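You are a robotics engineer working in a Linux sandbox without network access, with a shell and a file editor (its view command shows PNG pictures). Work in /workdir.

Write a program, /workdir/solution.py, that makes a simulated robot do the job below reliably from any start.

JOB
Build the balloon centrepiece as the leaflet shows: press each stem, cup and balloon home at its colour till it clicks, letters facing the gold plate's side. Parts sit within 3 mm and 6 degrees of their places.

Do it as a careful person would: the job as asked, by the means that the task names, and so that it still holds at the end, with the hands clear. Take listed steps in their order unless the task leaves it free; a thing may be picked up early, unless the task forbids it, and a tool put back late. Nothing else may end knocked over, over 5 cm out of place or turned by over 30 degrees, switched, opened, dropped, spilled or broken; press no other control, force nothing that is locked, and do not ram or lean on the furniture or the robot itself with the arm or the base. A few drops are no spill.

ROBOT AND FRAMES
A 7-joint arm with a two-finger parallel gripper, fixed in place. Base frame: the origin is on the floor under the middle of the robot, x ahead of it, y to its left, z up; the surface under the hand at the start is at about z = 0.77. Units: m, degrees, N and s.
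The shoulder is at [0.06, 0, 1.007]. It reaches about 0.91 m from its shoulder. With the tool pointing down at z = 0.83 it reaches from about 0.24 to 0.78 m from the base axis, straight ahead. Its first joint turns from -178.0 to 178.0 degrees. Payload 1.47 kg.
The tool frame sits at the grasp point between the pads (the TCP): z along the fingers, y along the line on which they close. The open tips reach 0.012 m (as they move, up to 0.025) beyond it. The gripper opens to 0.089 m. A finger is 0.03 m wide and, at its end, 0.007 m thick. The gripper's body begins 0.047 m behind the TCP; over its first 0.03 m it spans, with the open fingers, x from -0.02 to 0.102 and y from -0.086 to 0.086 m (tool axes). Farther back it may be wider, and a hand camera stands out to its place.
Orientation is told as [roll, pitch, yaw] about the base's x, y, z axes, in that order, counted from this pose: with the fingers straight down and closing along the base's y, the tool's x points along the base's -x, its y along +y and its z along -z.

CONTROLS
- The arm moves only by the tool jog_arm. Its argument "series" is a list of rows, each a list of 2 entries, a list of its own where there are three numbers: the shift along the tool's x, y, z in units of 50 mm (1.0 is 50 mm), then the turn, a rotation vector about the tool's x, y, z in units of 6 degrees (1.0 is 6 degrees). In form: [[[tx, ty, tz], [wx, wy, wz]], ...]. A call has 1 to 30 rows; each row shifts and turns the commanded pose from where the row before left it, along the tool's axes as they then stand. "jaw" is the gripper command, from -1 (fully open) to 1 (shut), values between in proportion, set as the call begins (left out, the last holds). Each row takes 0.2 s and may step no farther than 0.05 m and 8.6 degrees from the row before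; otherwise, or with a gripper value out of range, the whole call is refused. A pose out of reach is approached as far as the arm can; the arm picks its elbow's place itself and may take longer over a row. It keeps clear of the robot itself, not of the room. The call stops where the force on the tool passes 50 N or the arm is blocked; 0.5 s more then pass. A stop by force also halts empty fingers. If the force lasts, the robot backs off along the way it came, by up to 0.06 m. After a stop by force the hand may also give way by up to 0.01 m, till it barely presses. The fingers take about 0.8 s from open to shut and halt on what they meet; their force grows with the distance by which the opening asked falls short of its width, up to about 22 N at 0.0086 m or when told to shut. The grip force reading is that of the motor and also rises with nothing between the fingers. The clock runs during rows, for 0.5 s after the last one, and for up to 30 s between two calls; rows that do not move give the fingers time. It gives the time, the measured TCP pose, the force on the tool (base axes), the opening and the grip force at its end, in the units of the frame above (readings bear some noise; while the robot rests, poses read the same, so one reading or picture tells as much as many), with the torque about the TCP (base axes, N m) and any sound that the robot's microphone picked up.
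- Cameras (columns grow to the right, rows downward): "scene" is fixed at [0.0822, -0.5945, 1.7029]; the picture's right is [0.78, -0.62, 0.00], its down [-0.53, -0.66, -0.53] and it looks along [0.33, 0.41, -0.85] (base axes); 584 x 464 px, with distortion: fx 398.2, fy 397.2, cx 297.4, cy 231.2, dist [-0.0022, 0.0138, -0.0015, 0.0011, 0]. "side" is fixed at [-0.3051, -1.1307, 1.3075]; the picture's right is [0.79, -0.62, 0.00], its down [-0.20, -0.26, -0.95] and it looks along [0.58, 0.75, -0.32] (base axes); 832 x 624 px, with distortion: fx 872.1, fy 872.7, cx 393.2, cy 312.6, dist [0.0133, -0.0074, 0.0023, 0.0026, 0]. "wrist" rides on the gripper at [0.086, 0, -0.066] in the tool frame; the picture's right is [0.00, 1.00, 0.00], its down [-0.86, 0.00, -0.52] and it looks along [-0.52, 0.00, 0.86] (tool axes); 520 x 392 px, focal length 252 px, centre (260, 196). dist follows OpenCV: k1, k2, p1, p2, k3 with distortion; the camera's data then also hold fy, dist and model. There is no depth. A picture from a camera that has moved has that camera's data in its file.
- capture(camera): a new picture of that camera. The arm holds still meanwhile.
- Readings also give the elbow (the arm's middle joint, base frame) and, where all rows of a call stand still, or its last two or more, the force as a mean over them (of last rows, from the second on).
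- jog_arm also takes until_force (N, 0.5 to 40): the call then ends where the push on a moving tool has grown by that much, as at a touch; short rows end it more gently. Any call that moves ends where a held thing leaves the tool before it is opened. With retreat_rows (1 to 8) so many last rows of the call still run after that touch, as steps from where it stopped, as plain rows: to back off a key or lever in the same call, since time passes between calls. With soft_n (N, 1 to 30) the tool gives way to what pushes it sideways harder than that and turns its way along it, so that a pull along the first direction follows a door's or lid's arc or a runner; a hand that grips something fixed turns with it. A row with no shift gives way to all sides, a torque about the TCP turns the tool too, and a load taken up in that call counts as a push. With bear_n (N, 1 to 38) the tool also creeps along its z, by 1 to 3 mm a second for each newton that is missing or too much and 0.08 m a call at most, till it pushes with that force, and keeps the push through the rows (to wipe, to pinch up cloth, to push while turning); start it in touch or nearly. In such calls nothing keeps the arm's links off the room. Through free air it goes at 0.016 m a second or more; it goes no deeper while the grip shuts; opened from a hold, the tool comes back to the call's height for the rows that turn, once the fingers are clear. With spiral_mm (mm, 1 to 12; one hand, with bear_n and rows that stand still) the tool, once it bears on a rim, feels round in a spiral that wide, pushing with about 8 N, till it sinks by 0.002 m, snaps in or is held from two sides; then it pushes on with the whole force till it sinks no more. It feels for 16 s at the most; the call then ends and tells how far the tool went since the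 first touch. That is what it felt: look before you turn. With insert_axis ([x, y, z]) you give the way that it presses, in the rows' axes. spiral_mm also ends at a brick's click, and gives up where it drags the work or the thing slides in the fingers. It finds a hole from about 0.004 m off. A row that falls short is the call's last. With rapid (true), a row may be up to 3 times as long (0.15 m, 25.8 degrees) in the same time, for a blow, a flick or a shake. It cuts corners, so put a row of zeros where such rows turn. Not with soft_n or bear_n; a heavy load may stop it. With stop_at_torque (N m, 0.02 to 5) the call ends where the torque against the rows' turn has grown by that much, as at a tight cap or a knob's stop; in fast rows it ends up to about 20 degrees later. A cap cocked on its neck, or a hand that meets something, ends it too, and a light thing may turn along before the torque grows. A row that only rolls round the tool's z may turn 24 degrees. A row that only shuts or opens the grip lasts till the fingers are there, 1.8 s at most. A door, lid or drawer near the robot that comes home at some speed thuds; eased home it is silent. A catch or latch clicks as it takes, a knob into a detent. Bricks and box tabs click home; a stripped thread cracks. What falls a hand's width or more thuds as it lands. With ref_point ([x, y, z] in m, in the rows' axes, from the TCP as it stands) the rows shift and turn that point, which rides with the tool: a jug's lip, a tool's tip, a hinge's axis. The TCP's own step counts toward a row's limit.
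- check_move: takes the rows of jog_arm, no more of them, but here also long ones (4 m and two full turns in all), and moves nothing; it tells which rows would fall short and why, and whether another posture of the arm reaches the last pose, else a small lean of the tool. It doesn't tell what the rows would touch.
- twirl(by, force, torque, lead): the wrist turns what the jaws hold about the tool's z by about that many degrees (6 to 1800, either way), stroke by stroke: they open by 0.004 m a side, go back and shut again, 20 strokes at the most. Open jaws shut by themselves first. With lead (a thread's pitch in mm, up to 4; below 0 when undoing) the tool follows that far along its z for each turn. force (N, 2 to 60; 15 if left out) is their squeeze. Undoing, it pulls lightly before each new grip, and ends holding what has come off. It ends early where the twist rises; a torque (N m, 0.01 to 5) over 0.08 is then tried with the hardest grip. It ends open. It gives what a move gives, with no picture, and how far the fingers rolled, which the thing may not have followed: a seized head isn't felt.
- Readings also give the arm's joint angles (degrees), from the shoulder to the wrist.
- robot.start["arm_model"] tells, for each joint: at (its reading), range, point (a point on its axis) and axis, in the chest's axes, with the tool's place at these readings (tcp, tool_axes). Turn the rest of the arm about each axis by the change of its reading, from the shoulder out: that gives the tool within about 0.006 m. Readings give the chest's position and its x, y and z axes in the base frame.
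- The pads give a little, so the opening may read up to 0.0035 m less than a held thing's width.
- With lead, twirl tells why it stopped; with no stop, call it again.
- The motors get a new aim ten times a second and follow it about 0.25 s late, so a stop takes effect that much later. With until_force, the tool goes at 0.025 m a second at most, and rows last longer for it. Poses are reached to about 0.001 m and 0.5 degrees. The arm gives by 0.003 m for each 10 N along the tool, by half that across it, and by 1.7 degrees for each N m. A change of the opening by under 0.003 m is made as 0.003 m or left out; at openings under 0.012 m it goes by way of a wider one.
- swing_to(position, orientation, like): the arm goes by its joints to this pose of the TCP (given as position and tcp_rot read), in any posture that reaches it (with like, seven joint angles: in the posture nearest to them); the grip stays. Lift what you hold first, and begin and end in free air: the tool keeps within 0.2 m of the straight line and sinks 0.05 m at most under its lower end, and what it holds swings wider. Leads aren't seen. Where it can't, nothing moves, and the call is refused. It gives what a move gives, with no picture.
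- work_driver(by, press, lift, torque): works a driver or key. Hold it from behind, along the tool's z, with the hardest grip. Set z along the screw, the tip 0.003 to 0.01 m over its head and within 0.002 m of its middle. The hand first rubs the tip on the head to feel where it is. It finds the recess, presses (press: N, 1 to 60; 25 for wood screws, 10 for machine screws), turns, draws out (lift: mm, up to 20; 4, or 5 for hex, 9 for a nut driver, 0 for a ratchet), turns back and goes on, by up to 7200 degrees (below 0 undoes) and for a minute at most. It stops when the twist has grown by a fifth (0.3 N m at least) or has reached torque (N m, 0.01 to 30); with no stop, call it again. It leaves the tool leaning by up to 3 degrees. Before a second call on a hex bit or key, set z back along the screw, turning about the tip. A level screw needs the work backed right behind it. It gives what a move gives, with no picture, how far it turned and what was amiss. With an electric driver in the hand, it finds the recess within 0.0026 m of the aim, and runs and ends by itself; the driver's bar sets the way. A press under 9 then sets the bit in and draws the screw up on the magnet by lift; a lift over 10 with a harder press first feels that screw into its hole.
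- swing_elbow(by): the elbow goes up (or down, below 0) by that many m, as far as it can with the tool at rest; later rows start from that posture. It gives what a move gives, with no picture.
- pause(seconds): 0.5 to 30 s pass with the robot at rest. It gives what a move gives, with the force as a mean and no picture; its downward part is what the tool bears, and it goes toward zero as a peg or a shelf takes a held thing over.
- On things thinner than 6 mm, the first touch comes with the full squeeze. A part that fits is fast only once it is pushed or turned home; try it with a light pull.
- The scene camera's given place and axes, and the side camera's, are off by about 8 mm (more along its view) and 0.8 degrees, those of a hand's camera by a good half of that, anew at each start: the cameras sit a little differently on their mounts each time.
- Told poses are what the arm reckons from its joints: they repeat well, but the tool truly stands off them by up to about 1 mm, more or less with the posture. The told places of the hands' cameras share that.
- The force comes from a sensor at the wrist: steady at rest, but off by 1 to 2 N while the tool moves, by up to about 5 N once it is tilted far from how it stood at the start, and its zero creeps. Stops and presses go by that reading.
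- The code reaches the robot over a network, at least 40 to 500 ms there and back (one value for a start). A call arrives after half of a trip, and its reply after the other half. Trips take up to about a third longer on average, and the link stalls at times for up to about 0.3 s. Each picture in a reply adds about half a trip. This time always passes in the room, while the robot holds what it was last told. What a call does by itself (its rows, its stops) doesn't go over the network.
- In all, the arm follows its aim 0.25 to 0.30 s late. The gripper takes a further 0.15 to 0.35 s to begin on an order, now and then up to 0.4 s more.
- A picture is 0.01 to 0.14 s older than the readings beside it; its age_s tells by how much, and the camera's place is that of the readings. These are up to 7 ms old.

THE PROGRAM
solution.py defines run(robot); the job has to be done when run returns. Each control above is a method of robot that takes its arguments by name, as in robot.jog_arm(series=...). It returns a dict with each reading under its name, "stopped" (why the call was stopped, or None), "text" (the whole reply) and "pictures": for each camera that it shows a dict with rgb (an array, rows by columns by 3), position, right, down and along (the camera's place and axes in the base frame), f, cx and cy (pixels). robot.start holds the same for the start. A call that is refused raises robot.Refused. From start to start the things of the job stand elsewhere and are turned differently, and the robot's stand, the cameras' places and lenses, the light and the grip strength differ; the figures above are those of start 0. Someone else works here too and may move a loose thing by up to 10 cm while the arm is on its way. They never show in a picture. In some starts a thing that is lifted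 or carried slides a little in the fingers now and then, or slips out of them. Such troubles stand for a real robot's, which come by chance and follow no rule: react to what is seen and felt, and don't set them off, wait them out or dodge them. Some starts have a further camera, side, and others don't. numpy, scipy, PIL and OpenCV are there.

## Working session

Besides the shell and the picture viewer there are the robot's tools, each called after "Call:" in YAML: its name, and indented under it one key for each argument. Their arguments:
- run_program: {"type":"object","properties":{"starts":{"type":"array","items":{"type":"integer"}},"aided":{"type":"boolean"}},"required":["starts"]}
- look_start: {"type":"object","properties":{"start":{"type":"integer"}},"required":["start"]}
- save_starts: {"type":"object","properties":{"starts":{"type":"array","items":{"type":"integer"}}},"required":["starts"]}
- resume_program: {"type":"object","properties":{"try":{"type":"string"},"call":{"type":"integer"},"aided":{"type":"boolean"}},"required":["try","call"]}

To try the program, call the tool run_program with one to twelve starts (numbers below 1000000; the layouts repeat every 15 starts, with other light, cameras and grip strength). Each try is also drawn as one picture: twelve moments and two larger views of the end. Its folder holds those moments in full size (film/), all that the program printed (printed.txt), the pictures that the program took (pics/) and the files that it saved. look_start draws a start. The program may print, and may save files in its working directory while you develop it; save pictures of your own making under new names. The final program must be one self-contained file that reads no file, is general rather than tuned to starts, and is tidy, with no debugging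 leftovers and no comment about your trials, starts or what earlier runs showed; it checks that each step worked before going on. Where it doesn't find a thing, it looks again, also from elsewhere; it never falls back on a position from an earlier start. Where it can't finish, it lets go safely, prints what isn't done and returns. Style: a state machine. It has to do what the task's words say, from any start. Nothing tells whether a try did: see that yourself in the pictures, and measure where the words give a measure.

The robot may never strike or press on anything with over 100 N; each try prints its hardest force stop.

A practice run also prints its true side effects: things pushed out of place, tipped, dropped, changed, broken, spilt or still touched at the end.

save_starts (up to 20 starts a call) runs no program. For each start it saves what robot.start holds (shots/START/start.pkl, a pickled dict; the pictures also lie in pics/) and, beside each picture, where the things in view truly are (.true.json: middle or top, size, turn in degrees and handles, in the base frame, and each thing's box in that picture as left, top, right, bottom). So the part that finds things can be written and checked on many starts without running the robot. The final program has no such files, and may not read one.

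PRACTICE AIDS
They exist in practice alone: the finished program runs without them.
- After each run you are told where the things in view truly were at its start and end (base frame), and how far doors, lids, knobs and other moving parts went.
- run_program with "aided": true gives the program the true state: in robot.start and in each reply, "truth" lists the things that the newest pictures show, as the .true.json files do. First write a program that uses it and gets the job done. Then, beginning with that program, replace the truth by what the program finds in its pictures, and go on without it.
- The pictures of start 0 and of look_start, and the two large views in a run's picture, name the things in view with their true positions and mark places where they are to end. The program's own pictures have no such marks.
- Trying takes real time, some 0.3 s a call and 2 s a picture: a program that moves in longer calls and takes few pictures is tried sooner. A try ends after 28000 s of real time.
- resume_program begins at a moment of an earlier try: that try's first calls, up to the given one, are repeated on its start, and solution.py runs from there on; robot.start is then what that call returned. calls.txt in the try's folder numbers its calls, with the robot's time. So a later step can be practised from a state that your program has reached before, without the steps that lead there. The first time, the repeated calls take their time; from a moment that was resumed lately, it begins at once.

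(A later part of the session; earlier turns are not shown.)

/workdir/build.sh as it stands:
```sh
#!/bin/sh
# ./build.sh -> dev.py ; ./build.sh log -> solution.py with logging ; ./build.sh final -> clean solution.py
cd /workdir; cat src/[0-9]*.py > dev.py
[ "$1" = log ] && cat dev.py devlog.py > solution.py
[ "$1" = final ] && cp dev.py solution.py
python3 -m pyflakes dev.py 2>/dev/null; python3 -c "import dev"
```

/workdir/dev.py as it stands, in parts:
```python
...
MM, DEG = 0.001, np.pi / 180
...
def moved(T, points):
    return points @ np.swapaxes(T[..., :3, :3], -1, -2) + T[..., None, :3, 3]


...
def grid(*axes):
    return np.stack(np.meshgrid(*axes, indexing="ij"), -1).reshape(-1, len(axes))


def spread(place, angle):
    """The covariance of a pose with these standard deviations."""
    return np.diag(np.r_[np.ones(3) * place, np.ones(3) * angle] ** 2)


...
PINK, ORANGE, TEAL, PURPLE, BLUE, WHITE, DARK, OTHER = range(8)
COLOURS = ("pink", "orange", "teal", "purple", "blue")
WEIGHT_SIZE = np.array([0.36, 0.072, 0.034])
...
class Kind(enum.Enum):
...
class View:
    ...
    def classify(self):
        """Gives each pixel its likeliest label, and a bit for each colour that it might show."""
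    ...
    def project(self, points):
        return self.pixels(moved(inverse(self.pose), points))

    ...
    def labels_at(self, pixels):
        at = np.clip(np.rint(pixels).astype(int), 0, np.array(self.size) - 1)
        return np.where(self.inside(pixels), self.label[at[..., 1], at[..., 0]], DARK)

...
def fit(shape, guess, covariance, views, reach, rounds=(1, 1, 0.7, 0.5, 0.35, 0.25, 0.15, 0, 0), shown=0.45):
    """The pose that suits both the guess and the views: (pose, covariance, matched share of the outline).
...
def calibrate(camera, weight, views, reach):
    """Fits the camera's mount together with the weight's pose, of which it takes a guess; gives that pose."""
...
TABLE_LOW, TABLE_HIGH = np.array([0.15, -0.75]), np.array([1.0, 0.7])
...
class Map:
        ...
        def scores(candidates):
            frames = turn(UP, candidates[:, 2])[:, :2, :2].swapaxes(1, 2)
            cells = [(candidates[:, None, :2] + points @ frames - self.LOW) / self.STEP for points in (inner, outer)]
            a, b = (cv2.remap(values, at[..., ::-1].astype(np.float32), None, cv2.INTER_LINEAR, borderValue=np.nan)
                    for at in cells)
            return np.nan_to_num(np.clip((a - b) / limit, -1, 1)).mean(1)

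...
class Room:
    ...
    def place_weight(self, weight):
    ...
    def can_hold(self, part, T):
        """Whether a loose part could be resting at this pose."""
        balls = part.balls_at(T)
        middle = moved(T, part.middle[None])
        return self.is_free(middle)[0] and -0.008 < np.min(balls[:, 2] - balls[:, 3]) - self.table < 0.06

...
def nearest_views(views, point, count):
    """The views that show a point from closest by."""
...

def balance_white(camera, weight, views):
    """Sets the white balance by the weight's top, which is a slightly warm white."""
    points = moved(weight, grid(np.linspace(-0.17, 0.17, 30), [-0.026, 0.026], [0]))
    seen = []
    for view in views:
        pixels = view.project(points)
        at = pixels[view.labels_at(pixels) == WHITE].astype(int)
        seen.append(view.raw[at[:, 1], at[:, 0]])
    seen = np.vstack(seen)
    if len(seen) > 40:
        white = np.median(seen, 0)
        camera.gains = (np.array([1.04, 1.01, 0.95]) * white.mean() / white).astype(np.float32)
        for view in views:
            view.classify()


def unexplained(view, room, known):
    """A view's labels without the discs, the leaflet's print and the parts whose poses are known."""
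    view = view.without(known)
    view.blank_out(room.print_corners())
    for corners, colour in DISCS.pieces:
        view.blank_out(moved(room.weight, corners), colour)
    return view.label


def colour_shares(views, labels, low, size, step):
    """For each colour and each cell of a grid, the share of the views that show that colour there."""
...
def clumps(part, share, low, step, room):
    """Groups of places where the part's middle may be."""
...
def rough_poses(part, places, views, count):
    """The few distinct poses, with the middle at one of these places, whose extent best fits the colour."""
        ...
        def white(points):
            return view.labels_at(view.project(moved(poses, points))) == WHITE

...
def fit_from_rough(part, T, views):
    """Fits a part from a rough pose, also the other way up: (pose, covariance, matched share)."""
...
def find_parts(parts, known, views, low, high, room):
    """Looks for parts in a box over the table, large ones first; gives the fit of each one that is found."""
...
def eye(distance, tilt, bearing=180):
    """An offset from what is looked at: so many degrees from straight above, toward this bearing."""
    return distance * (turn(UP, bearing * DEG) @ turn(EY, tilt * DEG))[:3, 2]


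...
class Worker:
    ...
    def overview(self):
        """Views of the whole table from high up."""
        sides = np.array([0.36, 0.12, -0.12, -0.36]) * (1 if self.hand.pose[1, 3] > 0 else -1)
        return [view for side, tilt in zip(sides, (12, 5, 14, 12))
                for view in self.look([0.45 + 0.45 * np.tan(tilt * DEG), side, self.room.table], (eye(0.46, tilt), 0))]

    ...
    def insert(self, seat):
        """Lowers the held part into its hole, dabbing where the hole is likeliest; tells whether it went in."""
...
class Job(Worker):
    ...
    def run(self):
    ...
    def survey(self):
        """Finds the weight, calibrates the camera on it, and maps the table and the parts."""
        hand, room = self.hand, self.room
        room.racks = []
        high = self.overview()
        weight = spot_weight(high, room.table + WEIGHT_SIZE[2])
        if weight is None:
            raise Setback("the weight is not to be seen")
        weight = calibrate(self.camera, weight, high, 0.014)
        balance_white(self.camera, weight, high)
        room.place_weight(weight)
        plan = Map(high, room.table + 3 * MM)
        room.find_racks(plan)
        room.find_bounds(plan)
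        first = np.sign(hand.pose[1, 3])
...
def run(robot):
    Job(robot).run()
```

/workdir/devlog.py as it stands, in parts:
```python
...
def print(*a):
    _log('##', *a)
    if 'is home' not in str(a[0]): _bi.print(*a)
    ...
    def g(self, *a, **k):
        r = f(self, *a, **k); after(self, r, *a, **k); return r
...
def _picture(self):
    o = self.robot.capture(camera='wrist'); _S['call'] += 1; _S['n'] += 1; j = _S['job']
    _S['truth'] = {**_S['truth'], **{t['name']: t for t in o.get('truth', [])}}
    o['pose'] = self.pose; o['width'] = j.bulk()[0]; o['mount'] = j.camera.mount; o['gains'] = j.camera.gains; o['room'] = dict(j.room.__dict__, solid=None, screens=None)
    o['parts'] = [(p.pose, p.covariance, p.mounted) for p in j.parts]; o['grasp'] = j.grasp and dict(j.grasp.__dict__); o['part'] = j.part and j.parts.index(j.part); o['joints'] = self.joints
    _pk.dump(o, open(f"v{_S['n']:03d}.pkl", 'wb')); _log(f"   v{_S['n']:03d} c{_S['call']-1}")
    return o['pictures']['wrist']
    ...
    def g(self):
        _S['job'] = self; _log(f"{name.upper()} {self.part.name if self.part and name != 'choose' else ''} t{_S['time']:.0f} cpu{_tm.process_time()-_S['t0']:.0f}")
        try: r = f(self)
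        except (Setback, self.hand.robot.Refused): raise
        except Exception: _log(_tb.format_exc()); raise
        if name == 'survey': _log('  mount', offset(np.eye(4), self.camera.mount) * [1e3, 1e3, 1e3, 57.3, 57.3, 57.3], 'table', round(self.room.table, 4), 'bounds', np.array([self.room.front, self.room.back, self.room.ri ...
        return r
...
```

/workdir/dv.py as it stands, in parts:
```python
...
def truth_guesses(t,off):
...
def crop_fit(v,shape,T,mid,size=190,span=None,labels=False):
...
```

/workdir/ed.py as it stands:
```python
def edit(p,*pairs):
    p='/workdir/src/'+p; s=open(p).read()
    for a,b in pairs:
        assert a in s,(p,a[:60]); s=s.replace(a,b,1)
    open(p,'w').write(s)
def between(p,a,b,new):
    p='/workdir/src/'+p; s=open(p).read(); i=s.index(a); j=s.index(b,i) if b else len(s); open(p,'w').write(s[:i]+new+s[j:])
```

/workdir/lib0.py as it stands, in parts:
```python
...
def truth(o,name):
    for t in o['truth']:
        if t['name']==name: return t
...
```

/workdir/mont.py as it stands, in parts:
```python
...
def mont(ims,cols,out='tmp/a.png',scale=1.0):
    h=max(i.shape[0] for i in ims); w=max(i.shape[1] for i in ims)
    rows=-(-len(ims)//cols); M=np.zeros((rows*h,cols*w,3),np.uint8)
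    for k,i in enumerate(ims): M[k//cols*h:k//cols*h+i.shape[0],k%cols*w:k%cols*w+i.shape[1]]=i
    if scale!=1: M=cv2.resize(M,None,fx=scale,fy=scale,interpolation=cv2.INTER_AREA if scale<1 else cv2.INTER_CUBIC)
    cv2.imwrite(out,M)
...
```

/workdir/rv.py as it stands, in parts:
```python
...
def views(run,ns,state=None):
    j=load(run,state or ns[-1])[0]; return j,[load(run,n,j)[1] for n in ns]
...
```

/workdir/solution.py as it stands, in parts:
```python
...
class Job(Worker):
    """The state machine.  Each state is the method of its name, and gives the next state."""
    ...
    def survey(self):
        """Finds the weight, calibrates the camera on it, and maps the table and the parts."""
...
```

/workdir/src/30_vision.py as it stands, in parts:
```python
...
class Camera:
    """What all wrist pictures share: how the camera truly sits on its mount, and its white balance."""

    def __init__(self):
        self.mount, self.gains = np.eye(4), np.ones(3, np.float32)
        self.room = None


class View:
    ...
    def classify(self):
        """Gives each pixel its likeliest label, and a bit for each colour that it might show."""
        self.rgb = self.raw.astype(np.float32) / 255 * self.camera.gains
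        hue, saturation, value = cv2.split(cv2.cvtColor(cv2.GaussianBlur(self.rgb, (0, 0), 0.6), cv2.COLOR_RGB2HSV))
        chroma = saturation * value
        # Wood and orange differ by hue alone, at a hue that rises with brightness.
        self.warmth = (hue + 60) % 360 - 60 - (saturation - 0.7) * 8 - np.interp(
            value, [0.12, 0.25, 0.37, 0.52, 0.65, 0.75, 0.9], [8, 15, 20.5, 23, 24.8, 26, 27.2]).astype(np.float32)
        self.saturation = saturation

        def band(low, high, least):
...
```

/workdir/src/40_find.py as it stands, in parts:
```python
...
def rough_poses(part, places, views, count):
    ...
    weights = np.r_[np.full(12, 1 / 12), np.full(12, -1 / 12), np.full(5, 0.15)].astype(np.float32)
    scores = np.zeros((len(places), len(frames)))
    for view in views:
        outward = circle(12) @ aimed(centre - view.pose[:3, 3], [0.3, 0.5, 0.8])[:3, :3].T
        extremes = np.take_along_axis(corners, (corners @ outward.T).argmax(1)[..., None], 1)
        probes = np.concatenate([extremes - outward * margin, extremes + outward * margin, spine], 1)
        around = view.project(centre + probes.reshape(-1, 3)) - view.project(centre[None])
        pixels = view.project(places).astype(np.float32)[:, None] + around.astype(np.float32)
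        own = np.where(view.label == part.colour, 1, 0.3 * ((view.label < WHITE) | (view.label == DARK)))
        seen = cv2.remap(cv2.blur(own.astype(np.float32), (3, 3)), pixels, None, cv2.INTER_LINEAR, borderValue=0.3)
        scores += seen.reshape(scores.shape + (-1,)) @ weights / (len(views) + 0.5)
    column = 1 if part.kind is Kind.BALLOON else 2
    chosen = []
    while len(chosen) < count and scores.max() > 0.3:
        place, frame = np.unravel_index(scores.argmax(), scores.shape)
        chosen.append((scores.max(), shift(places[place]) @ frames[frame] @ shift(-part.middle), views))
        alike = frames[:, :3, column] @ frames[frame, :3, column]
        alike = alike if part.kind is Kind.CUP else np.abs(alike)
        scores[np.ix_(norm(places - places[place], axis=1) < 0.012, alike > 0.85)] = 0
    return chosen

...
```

View /workdir/tmp/a.png

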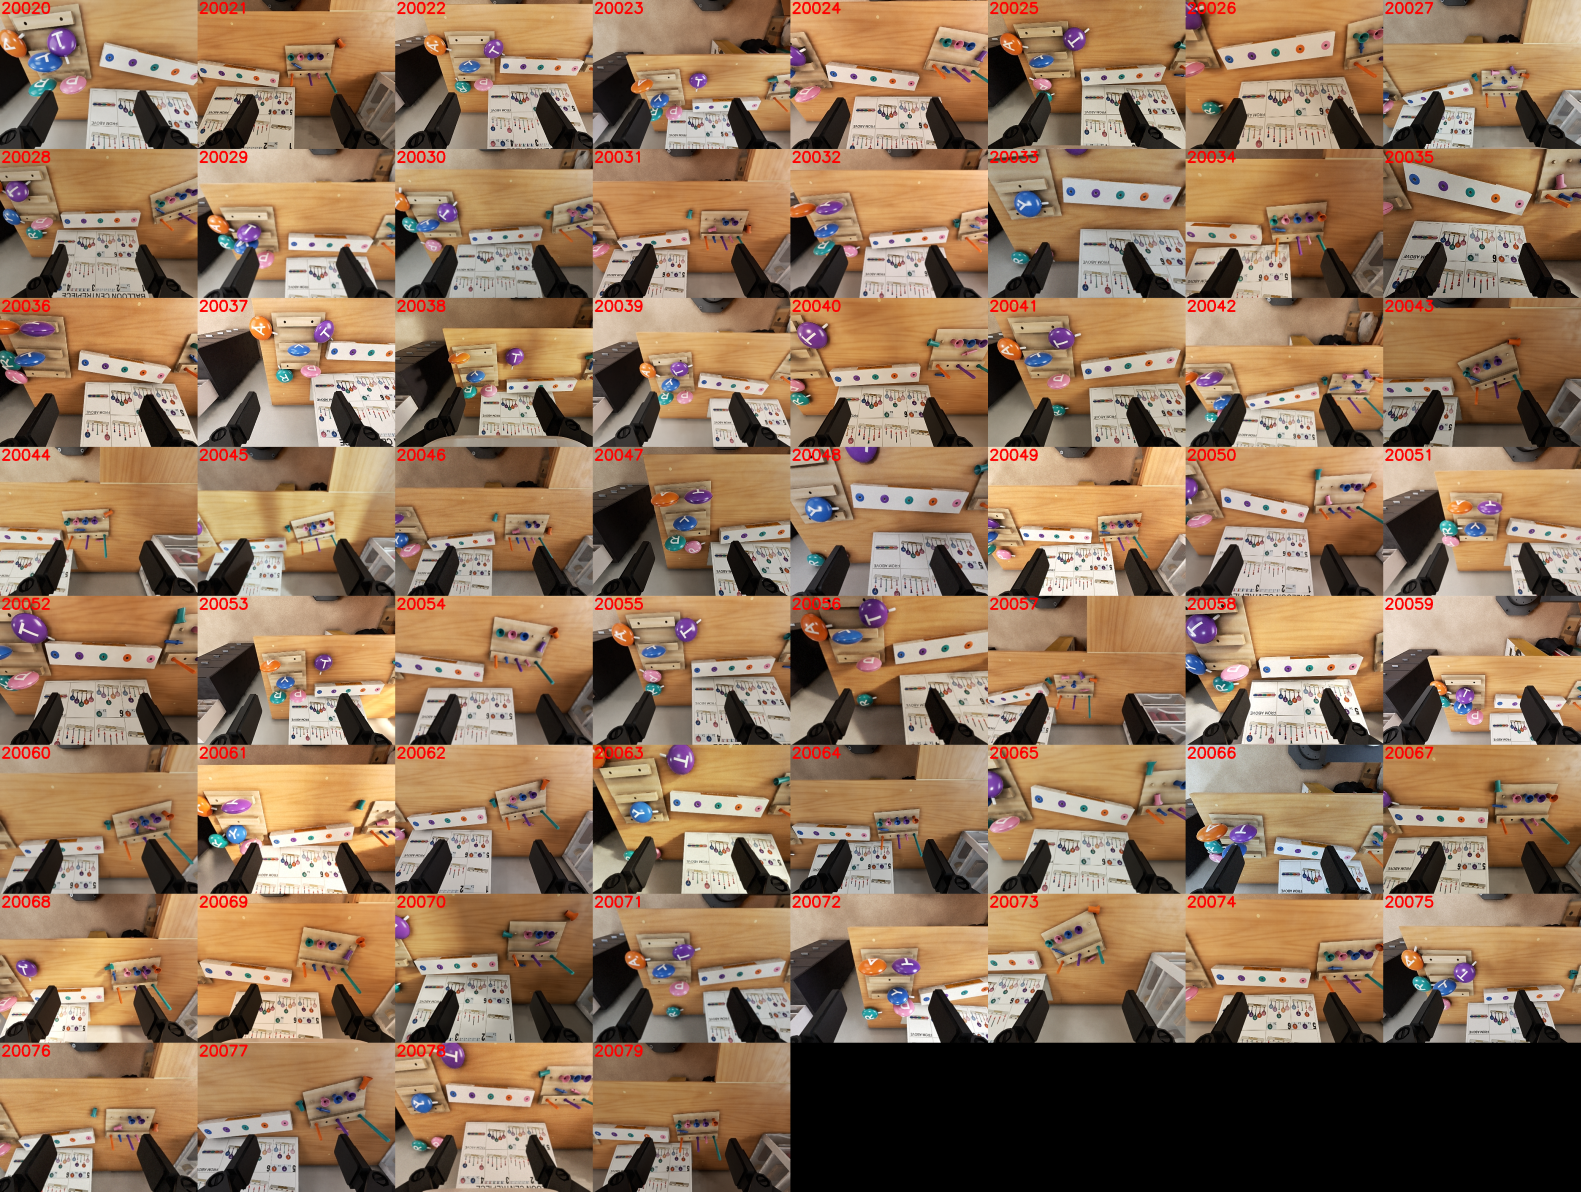

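```bash
cd /workdir && python3 - <<'E'
from ed import *
between('40_find.py','def balance_white','def unexplained','''def set_exposure(camera, views):
    """Scales the pictures' brightness so that the table's wood has its usual one."""
    hue, saturation, value = cv2.split(cv2.cvtColor(np.vstack([view.rgb for view in views]), cv2.COLOR_RGB2HSV))
    wood = (hue > 20) & (hue < 45) & (saturation > 0.45) & (value > 0.1)
    if wood.any():
        camera.gains = camera.gains * np.float32(0.7 / np.median(value[wood]))
    for view in views:
        view.classify()


def balance_white(camera, weight, views):
    """Sets the white balance by the weight's top, which is a slightly warm white."""
    points = moved(weight, grid(np.linspace(-0.17, 0.17, 30), [-0.026, 0.026], [0]))
    seen = []
    for view in views:
        pixels = view.project(points)
        at = pixels[view.labels_at(pixels) == WHITE].astype(int)
        seen.append(view.raw[at[:, 1], at[:, 0]])
    seen = np.vstack(seen)
    if len(seen) > 40:
        gains = np.array([1.04, 1.01, 0.95]) / np.median(seen, 0)
        camera.gains = np.float32(gains * camera.gains[0] / gains[0])
        for view in views:
            view.classify()


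''')
edit('70_job.py',('''        high = self.overview()
''','''        high = self.overview()
        set_exposure(self.camera, high)
'''))
E
./build.sh; cat > tmp/bench.py <<'E'
import sys,os; os.environ['OMP_NUM_THREADS']=os.environ['OPENBLAS_NUM_THREADS']='1'; sys.path.insert(0,'/workdir')
from rv import *
import dev, multiprocessing as mp
cv2.setNumThreads(1)
NM={Kind.STEM:'balloon stem',Kind.CUP:'balloon cup',Kind.BALLOON:'foil balloon'}; OFF={Kind.STEM:0,Kind.CUP:.018,Kind.BALLOON:.012}
def err(p,T,truth):
    t=truth[f'{COLOURS[p.colour]} {NM[p.kind]}']; return (T[:3,3]-T[:3,2]*OFF[p.kind]-t['centre'])*1e3, np.arccos(min(1,T[2,2]))/DEG-t['tilt']
def prep(run):
    j,vs=views(run,list(range(1,18)),18); truth={}
    for v in vs: truth.update(v.truth)
    for p in j.parts: p.pose=None; p.mounted=False
    j.camera.mount=np.eye(4); j.camera.gains=np.ones(3,np.float32)
    for v in vs: v.classify()
    if 'raw' not in sys.argv: set_exposure(j.camera,vs[:4])
    W=calibrate(j.camera,j.room.weight,vs[:4],0.014); balance_white(j.camera,W,vs[:4])
    for v in vs[4:]: v.classify()
    W=calibrate(j.camera,W,vs,0.01); balance_white(j.camera,W,vs); j.room.table=W[2,3]-WEIGHT_SIZE[2]; j.room.place_weight(W)
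    return j,vs,truth
def one(run):
    t0=time.process_time(); j,vs,truth=prep(run)
    r=find_parts(j.parts,[],vs,np.r_[TABLE_LOW,j.room.table+.002],np.r_[TABLE_HIGH,j.room.table+.16],j.room); t1=time.process_time()-t0
    s=''; E=[]; S=[]
    for p in j.parts:
        if p not in r: s+=' -- '; S.append(0); continue
        e,a=err(p,r[p][0],truth); bad=norm(e)>3 or abs(a)>5; E.append(e if not bad else e*np.nan); s+=f" {r[p][2]*100:2.0f}{'!' if bad else ' '}"; S.append(0 if bad else r[p][2])
    return f"{run.split('start')[1]:>6} g{j.camera.gains[0]:.2f}"+s+f' rms {np.sqrt(np.nanmean(np.square(E))):.2f}',S
ALL=[f'018_start{s}' for s in (0,2,3,5,6,7,8,9,10,11,12,13)]+['015_start1','016_start4']+[r for r in sorted(os.listdir('runs')) if r[:3] in('023','024','025') and os.path.exists(f'runs/{r}/v018.pkl')]
if __name__=='__main__':
    runs=[r for r in ALL if any(r.startswith(a) or r.endswith('start'+a) for a in sys.argv[1:])] or ALL; SS=[]
    with mp.Pool(2) as P_:
        for o,S in P_.imap(one,runs):
            SS.append(S)
            if 'q' not in sys.argv or min(S)<.7: print(o,flush=True)
    SS=np.array(SS); print('mean',SS.mean(0),SS.mean().round(4),'bad',(SS==0).sum(),'unsure',(SS<.76).sum())
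E
python3 tmp/bench.py raw q; python3 tmp/bench.py q
```

```text
     5 g1.00 85  88  93! 96  88  93  84  92  88  81  91  85  89  89  83  rms 0.59
     9 g1.00 93  92  93  98  97  85  83  87  88  81  88! 88  86! 89  86! rms 1.21
  1013 g1.00 81  95  96  96  90  84  85  91  84  77  93  --  85  81  89  rms 0.65
 12012 g1.00 86  95  93  95  82  89  79  70  84  73  87  --  90  85  86  rms 0.71
 13007 g1.00 85  89  96  98  94  93  85  90  92  80  82! --  90  87  83  rms 0.62
 14019 g1.00 93  95  96  97  98  91  85  88  91  86  90  --  88  90  86  rms 0.50
  3003 g1.00 82  86  94  96  87  81  89  82  84  77  68  84  87  86  88  rms 0.66
  7011 g1.00 91  88  88! 95  93  93  72  92  86  89  80  83  87  86  88  rms 0.63
mean [0.87 0.93 0.88 0.97 0.93 0.88 0.88 0.87 0.88 0.81 0.81 0.71 0.83 0.86 0.81] 0.862 bad 10 unsure 20
     3 g1.24 80  63  92  93  90  84  67  75  82  76  85  75  87  85  85  rms 0.45
     5 g1.07 84  87  93! 96  89  92  84  92  88  82  91  85  89  89  83  rms 0.59
     9 g1.14 92  92  93  97  97  85  80  88  87  84  89! 86  86! 90  85! rms 1.21
  1013 g1.10 82  94  96  96  93  84  81  91  84  78  93  67  85  81  89  rms 0.63
 13007 g1.92 86  97  97  99  99  93  94  93  94  95  82! 86  90  87  88  rms 0.59
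 14019 g1.09 92  95  96  97  98  91  86  88  92  89  90  --  88  90  86  rms 0.50
  3003 g0.98 82  85  94  96  86  81  89  79  85  75  68  84  87  86  88  rms 0.65
  4010 g0.95 80  93  73! 95  81  80  88  88  82  72  91  86  86  85  79  rms 0.54
  7011 g0.96 91  90  87! 95  93  92  71  91  87  88  81  --  87  87  88  rms 0.63
mean [0.87 0.92 0.84 0.97 0.94 0.88 0.87 0.87 0.88 0.82 0.81 0.76 0.83 0.86 0.81] 0.8631 bad 9 unsure 23
```

```bash
cd /workdir && cat > tmp/t65.py <<'E'
import sys; sys.path.insert(0,'tmp')
from bench import *
ims=[]
for run in ('023_start1013','024_start12012','024_start14019','024_start7011'):
    j,vs,truth=prep(run); t=truth['orange foil balloon']; p=P(j,'orange balloon')
    near=nearest_views(vs,np.array(t['centre']),6)
    best=max((fit(p.shape,T,spread(2*MM,4*DEG),near,4*MM) for T in truth_guesses(t,.012)[::2]),key=lambda r:r[2]); T=best[0]
    print(run,t['centre'],t['tilt'],round(best[2],2),err(p,T,truth))
    ims+=[crop_fit(v,p.shape,T,T[:3,3],130,0.075,l) for l in (False,True) for v in near]
mont(ims,12)
E
python3 tmp/t65.py raw
```

```text
023_start1013 [0.278, -0.436, 0.79] 94 0.66 (array([-0.62, -0.06, -0.01]), np.float64(0.5027095750233599))
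024_start12012 [0.401, -0.349, 0.788] 90 0.85 (array([-0.26,  0.78, -0.35]), np.float64(0.8811414740819714))
024_start14019 [0.434, -0.418, 0.79] 95 0.79 (array([-0.39,  0.28,  0.21]), np.float64(0.27081743382247225))
024_start7011 [0.494, -0.503, 0.791] 98 0.83 (array([ 0.56, -0.4 ,  0.43]), np.float64(0.0028585497496607104))
```

View /workdir/tmp/a.png

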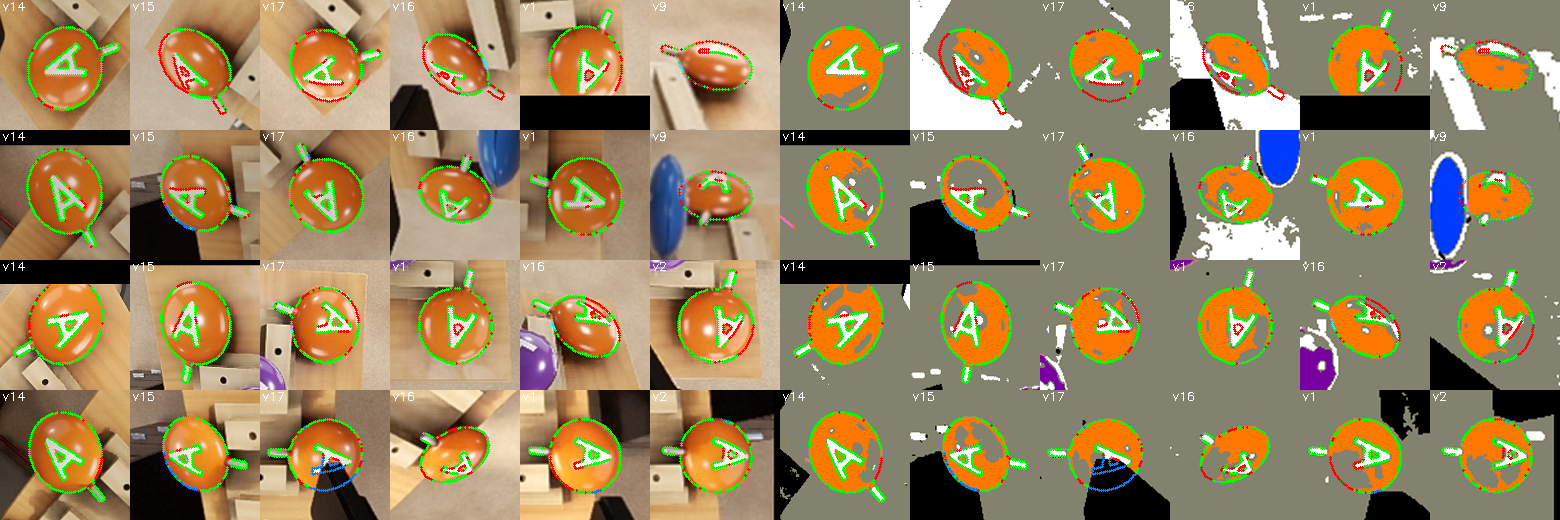

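```bash
cd /workdir && cat > tmp/t66.py <<'E'
import sys; sys.path.insert(0,'tmp')
from bench import *
ims=[]
for run in [r for r in ALL if r.split('start')[1] in sys.argv]:
    j,vs,truth=prep(run); t=truth['orange foil balloon']; p=P(j,'orange balloon'); room=j.room
    low,high=np.r_[TABLE_LOW,room.table+.002],np.r_[TABLE_HIGH,room.table+.16]; step=.004; size=np.ceil((high-low)/step).astype(int)
    shares=colour_shares(vs,[unexplained(v,room,[]) for v in vs],low,size,step)
    print(run,t['centre'],t['tilt'],t['yaw'])
    guesses=[]
    for places in clumps(p,shares[p.colour],low,step,room):
        near=nearest_views(vs,places.mean(0),6); g=rough_poses(p,places,near,4) if len(near)>1 else []; guesses+=g
        print('  clump',places.mean(0).round(3),len(places),[round(x[0],2) for x in g])
    for sc,T,near in sorted(guesses,key=lambda g:-g[0])[:7]:
        r=fit_from_rough(p,T,near)
        print('   ',round(sc,2),(T[:3,3]-t['centre'])*1e3,'n',T[:3,1],'->',round(r[2],2),err(p,r[0],truth),r[0][:3,1],r[0][:3,2],room.can_hold(p,r[0]))
E
python3 tmp/t66.py raw 1013 12012 14019; python3 tmp/t66.py 7011
```

```text
023_start1013 [0.278, -0.436, 0.79] 94 -115.0
  clump [ 0.28 -0.42  0.79] 200 [np.float64(1.01), np.float64(0.99), np.float64(0.93), np.float64(0.92)]
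  clump [ 0.27 -0.4   0.8 ] 200 [np.float64(0.82), np.float64(0.81), np.float64(0.79), np.float64(0.78)]
  clump [0.36 0.42 0.78] 200 [np.float64(0.53), np.float64(0.52), np.float64(0.51), np.float64(0.51)]
  clump [ 0.3  -0.41  0.82] 200 [np.float64(0.7), np.float64(0.65), np.float64(0.65), np.float64(0.64)]
  clump [ 0.23 -0.43  0.77] 13 [np.float64(0.62), np.float64(0.53), np.float64(0.49), np.float64(0.48)]
    1.01 [ 0.   14.   -2.58] n [-0.48 -0.58  0.66] -> 0.37 (array([  1.98,   5.69, -10.32]), np.float64(2.6598067961917735)) [-0.23 -0.45  0.86] [-0.96  0.27 -0.12] False
    0.99 [ -4.    10.   -14.58] n [-0.48 -0.58  0.66] -> 0.38 (array([  2.22,   5.56, -10.01]), np.float64(1.6555285123002363)) [-0.25 -0.43  0.87] [-0.94  0.34 -0.1 ] False
    0.93 [ 0.   18.   -2.58] n [-0.7  -0.71  0.09] -> 0.22 (array([  2.12,  14.6 , -18.41]), np.float64(-81.68471615748774)) [-0.72 -0.68 -0.15] [-0.21  0.    0.98] False
    0.92 [ 4.   14.    9.42] n [-0.88 -0.42  0.23] -> 0.22 (array([ 0.7 , 14.48, -8.74]), np.float64(-89.21065864379271)) [-0.82 -0.57  0.08] [0.05 0.06 1.  ] False
    0.82 [-4.   34.   17.42] n [-0.29 -0.8   0.53] -> 0.25 (array([ 2.85, 32.39, 28.6 ]), np.float64(20.4940095666295)) [-0.17 -0.98  0.12] [-0.9   0.11 -0.41] True
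    0.81 [12.   30.   21.42] n [-0.71 -0.55  0.44] -> 0.29 (array([12.61, 27.96, 22.97]), np.float64(48.73530945849521)) [-0.66 -0.47  0.59] [-0.36 -0.49 -0.8 ] True
    0.79 [-12.    26.    17.42] n [0. 1. 0.] -> 0.19 (array([-19.06,  24.55,   8.11]), np.float64(-13.404758181274161)) [ 0.25  0.96 -0.09] [ 0.96 -0.23  0.16] False
024_start12012 [0.401, -0.349, 0.788] 90 -17.0
  clump [ 0.41 -0.36  0.79] 200 [np.float64(0.99), np.float64(0.95), np.float64(0.9), np.float64(0.9)]
  clump [ 0.41 -0.34  0.81] 200 [np.float64(0.86), np.float64(0.75), np.float64(0.75), np.float64(0.74)]
  clump [ 0.37 -0.38  0.78] 200 [np.float64(0.58), np.float64(0.57), np.float64(0.55), np.float64(0.55)]
  clump [ 0.37 -0.33  0.78] 41 [np.float64(0.51), np.float64(0.49), np.float64(0.47), np.float64(0.47)]
  clump [ 0.41 -0.35  0.85] 200 [np.float64(0.57), np.float64(0.57), np.float64(0.54), np.float64(0.51)]
  clump [0.41 0.49 0.8 ] 200 [np.float64(0.62), np.float64(0.6), np.float64(0.59), np.float64(0.55)]
    0.99 [ 17.   -13.   -12.69] n [ 0.93 -0.29  0.21] -> 0.21 (array([10.39, -6.03,  1.16]), np.float64(65.45794310401493)) [0.9  0.14 0.41] [ 0.42  0.   -0.91] False
    0.95 [ 17.   -17.     7.31] n [-0.97  0.26  0.  ] -> 0.27 (array([ 13.45, -33.67, -19.33]), np.float64(-57.53314858414972)) [-0.91  0.4  -0.08] [0.16 0.51 0.84] False
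    0.9 [ 25.    -1.   -16.69] n [-1.  0.  0.] -> 0.36 (array([ 13.51,  -2.85, -30.99]), np.float64(-74.26432004547827)) [-0.96 -0.13  0.23] [ 0.24 -0.12  0.96] False
    0.9 [25.   -9.   11.31] n [0.97 0.26 0.  ] -> 0.25 (array([11.26, -1.63, 12.69]), np.float64(57.13481068557098)) [0.95 0.27 0.14] [ 0.26 -0.48 -0.84] False
    0.86 [21.   -1.   27.31] n [-0.97 -0.22  0.01] -> 0.25 (array([11.96, -1.64, 15.51]), np.float64(54.07775421106757)) [-0.94 -0.32 -0.09] [ 0.25 -0.53 -0.81] False
    0.75 [ 9.   15.   15.31] n [-0.7  -0.71  0.09] -> 0.21 (array([-1.26,  4.57, 17.43]), np.float64(65.0025599538209)) [-0.54 -0.78 -0.3 ] [ 0.42  0.06 -0.91] False
    0.75 [17.   11.   31.31] n [0.87 0.5  0.  ] -> 0.24 (array([  7.39, -11.1 ,  15.3 ]), np.float64(26.689394075283417)) [0.66 0.43 0.61] [-0.15  0.88 -0.45] True
024_start14019 [0.434, -0.418, 0.79] 95 -106.0
  clump [ 0.44 -0.41  0.79] 200 [np.float64(1.07), np.float64(1.0), np.float64(0.97), np.float64(0.97)]
  clump [ 0.43 -0.39  0.81] 200 [np.float64(0.9), np.float64(0.87), np.float64(0.86), np.float64(0.84)]
  clump [ 0.39 -0.41  0.78] 60 [np.float64(0.77), np.float64(0.74), np.float64(0.72), np.float64(0.7)]
  clump [0.52 0.38 0.8 ] 200 [np.float64(0.63), np.float64(0.62), np.float64(0.62), np.float64(0.57)]
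  clump [ 0.45 -0.41  0.84] 200 [np.float64(0.73), np.float64(0.69), np.float64(0.68), np.float64(0.64)]
  clump [ 0.45 -0.38  0.85] 86 [np.float64(0.62), np.float64(0.57), np.float64(0.56), np.float64(0.55)]
    1.07 [ 0.   12.   -2.64] n [-0.71 -0.55  0.44] -> 0.38 (array([ 5.01,  6.08, -3.61]), np.float64(19.327196181649498)) [-0.41 -0.43  0.81] [-0.91  0.1  -0.41] False
    1.0 [12.   12.   -6.64] n [-1.  0.  0.] -> 0.31 (array([ 11.54,   4.77, -18.53]), np.float64(-56.16687268497126)) [-1.   -0.01  0.03] [0.02 0.63 0.78] False
    0.97 [12.    4.    9.36] n [-0.93 -0.09  0.36] -> 0.35 (array([11.93,  0.25,  7.43]), np.float64(61.26952772859886)) [-0.91 -0.15  0.39] [-0.4   0.04 -0.92] False
    0.97 [ -8.    16.   -18.64] n [-0.29 -0.8   0.53] -> 0.32 (array([-17.26,  18.62, -12.88]), np.float64(33.74648574057517)) [ 0.14 -0.62  0.77] [ 0.33 -0.7  -0.63] False
    0.9 [-8.   24.   17.36] n [0.26 0.97 0.  ] -> 0.28 (array([2.46, 8.71, 6.48]), np.float64(0.4890462797076367)) [0.26 0.73 0.63] [-0.91  0.41 -0.1 ] False
    0.87 [16.   16.   29.36] n [0.87 0.5  0.  ] -> 0.26 (array([ 1.27, 14.38, 27.26]), np.float64(45.28459316450528)) [0.85 0.45 0.26] [ 0.47 -0.43 -0.77] True
    0.86 [-16.    28.     5.36] n [ 0.   -0.92  0.39] -> 0.28 (array([-8.41, 25.64, -0.52]), np.float64(-14.667229243450564)) [-0.02 -0.96  0.29] [-0.98  0.07  0.17] False
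024_start7011 [0.494, -0.503, 0.791] 98 -5.0
  clump [ 0.51 -0.52  0.79] 200 [np.float64(0.92), np.float64(0.89), np.float64(0.89), np.float64(0.88)]
  clump [ 0.51 -0.49  0.81] 200 [np.float64(0.87), np.float64(0.81), np.float64(0.79), np.float64(0.77)]
  clump [ 0.47 -0.53  0.79] 200 [np.float64(0.56), np.float64(0.56), np.float64(0.54), np.float64(0.53)]
  clump [0.57 0.37 0.78] 200 [np.float64(0.49), np.float64(0.48), np.float64(0.47), np.float64(0.46)]
    0.92 [ 20.     5.   -11.75] n [0.97 0.26 0.  ] -> 0.3 (array([16.67,  9.14, -6.94]), np.float64(16.35235838482926)) [0.97 0.26 0.03] [ 0.25 -0.88 -0.41] False
    0.89 [ 20.   -27.   -19.75] n [ 0.75 -0.57  0.34] -> 0.23 (array([ 18.  , -27.42, -18.61]), np.float64(58.81117472394379)) [ 0.77 -0.56 -0.29] [-0.06  0.39 -0.92] False
    0.89 [ 24.   -11.    12.25] n [0.97 0.26 0.  ] -> 0.22 (array([15.9 , -5.31, 12.65]), np.float64(48.65663585366437)) [0.96 0.25 0.11] [ 0.22 -0.5  -0.84] False
    0.88 [ 28.   -11.    -3.75] n [0.87 0.5  0.  ] -> 0.32 (array([15.77,  9.5 , -5.48]), np.float64(12.538760442245191)) [0.96 0.27 0.05] [ 0.27 -0.9  -0.35] False
    0.87 [20.   -7.   24.25] n [0.92 0.25 0.29] -> 0.23 (array([ 7.08, -4.59, 31.62]), np.float64(54.13160308676623)) [0.72 0.56 0.41] [ 0.47  0.05 -0.88] True
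    0.81 [12.    9.   16.25] n [-0.51 -0.81  0.31] -> 0.25 (array([9.27, 6.31, 6.24]), np.float64(73.82417901210741)) [-0.69 -0.72  0.11] [-0.01 -0.14 -0.99] False
    0.79 [16.   17.    8.25] n [1.   0.05 0.08] -> 0.31 (array([17.09,  9.33, -5.29]), np.float64(15.153066623691075)) [0.97 0.22 0.08] [ 0.24 -0.89 -0.39] False
```

```bash
cd /workdir && python3 - <<'E'
from ed import *
between('40_find.py','def set_exposure','def unexplained','''def brighten(camera, views):
    """Raises the gain of a dim camera till the table's wood is about as bright as usual."""
    hue, saturation, value = cv2.split(cv2.cvtColor(np.vstack([view.rgb for view in views]), cv2.COLOR_RGB2HSV))
    wood = (hue > 20) & (hue < 45) & (saturation > 0.45) & (value > 0.1)
    if wood.any():
        camera.exposure = max(camera.exposure * 0.64 / float(np.median(value[wood])), 1)
    for view in views:
        view.classify()


def balance_white(camera, weight, views):
    """Sets the white balance by the weight's top, which is a slightly warm white."""
    points = moved(weight, grid(np.linspace(-0.17, 0.17, 30), [-0.026, 0.026], [0]))
    seen = []
    for view in views:
        pixels = view.project(points)
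        at = pixels[view.labels_at(pixels) == WHITE].astype(int)
        seen.append(view.raw[at[:, 1], at[:, 0]])
    seen = np.vstack(seen)
    if len(seen) > 40:
        white = np.median(seen, 0)
        camera.gains = (np.array([1.04, 1.01, 0.95]) * white.mean() / white).astype(np.float32)
    brighten(camera, views)


''')
edit('70_job.py',('set_exposure(self.camera, high)','brighten(self.camera, high)'))
edit('30_vision.py',('''is its white balance''' if 0 else '''how the camera truly sits on its mount, and its white balance."""''','''how the camera truly sits on its mount, its white balance and exposure."""'''),
('''        self.mount, self.gains = np.eye(4), np.ones(3, np.float32)
''','''        self.mount, self.gains, self.exposure = np.eye(4), np.ones(3, np.float32), 1.0
'''),('''self.raw.astype(np.float32) / 255 * self.camera.gains''','''self.raw.astype(np.float32) * (self.camera.exposure / 255) * self.camera.gains'''))
edit('40_find.py',('''        own = np.where(view.label == part.colour, 1, 0.3 * ((view.label < WHITE) | (view.label == DARK)))
''','''        own = np.uint8(view.label == part.colour)
        if part.kind is Kind.BALLOON:
            own = cv2.morphologyEx(own, cv2.MORPH_CLOSE, np.ones((11, 11)))
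        own = np.where(own, 1, 0.3 * ((view.label < WHITE) | (view.label == DARK)))
'''),('''    column = 1 if part.kind is Kind.BALLOON else 2
''','''    scores[places[:, 2:] + corners[..., 2].min(1) < views[0].camera.room.table - 5 * MM] = 0
    column = 1 if part.kind is Kind.BALLOON else 2
'''))
E
sed -i "s/o\['gains'\] = j.camera.gains;/o['gains'] = j.camera.gains * np.float32(j.camera.exposure);/" devlog.py
sed -i "s/if 'raw' not in sys.argv: set_exposure(j.camera,vs\[:4\])/brighten(j.camera,vs[:4])/; s/g{j.camera.gains\[0\]:.2f}/g{j.camera.exposure:.2f}/" tmp/bench.py
./build.sh; python3 tmp/bench.py q
```

```text
     9 g1.00 93  92  93  98  97  85  81  88  88  81  88! 87  86! 89  85! rms 1.21
  1013 g1.00 82  95  96  96  92  84  83  91  84  78  93  66  85  80  89  rms 0.64
 12012 g1.10 85  94  93  95  82  89  80  70  84  74  87  88  91  85  87  rms 0.70
 13007 g1.81 86  97  97  99  99  93  95  93  94  94  82! 85  90  87  88  rms 0.57
  3003 g1.00 81  85  94  96  86  81  87  82  85  77  67  84  87  86  88  rms 0.66
  4010 g1.00 79  94  73! 94  81  81  88  88  82  73  91  85  86  85  79  rms 0.54
mean [0.87 0.93 0.91 0.97 0.93 0.88 0.88 0.87 0.88 0.82 0.81 0.82 0.83 0.86 0.81] 0.8731 bad 5 unsure 16
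```

```bash
cd /workdir && ./build.sh log && cat >> solution.py <<'E'


def run(robot):
    j = Job(robot)
    try:
        j.survey()
    except Setback as e:
        print('setback', e)
    j.view()
E
echo ok
```

```text
ok
```

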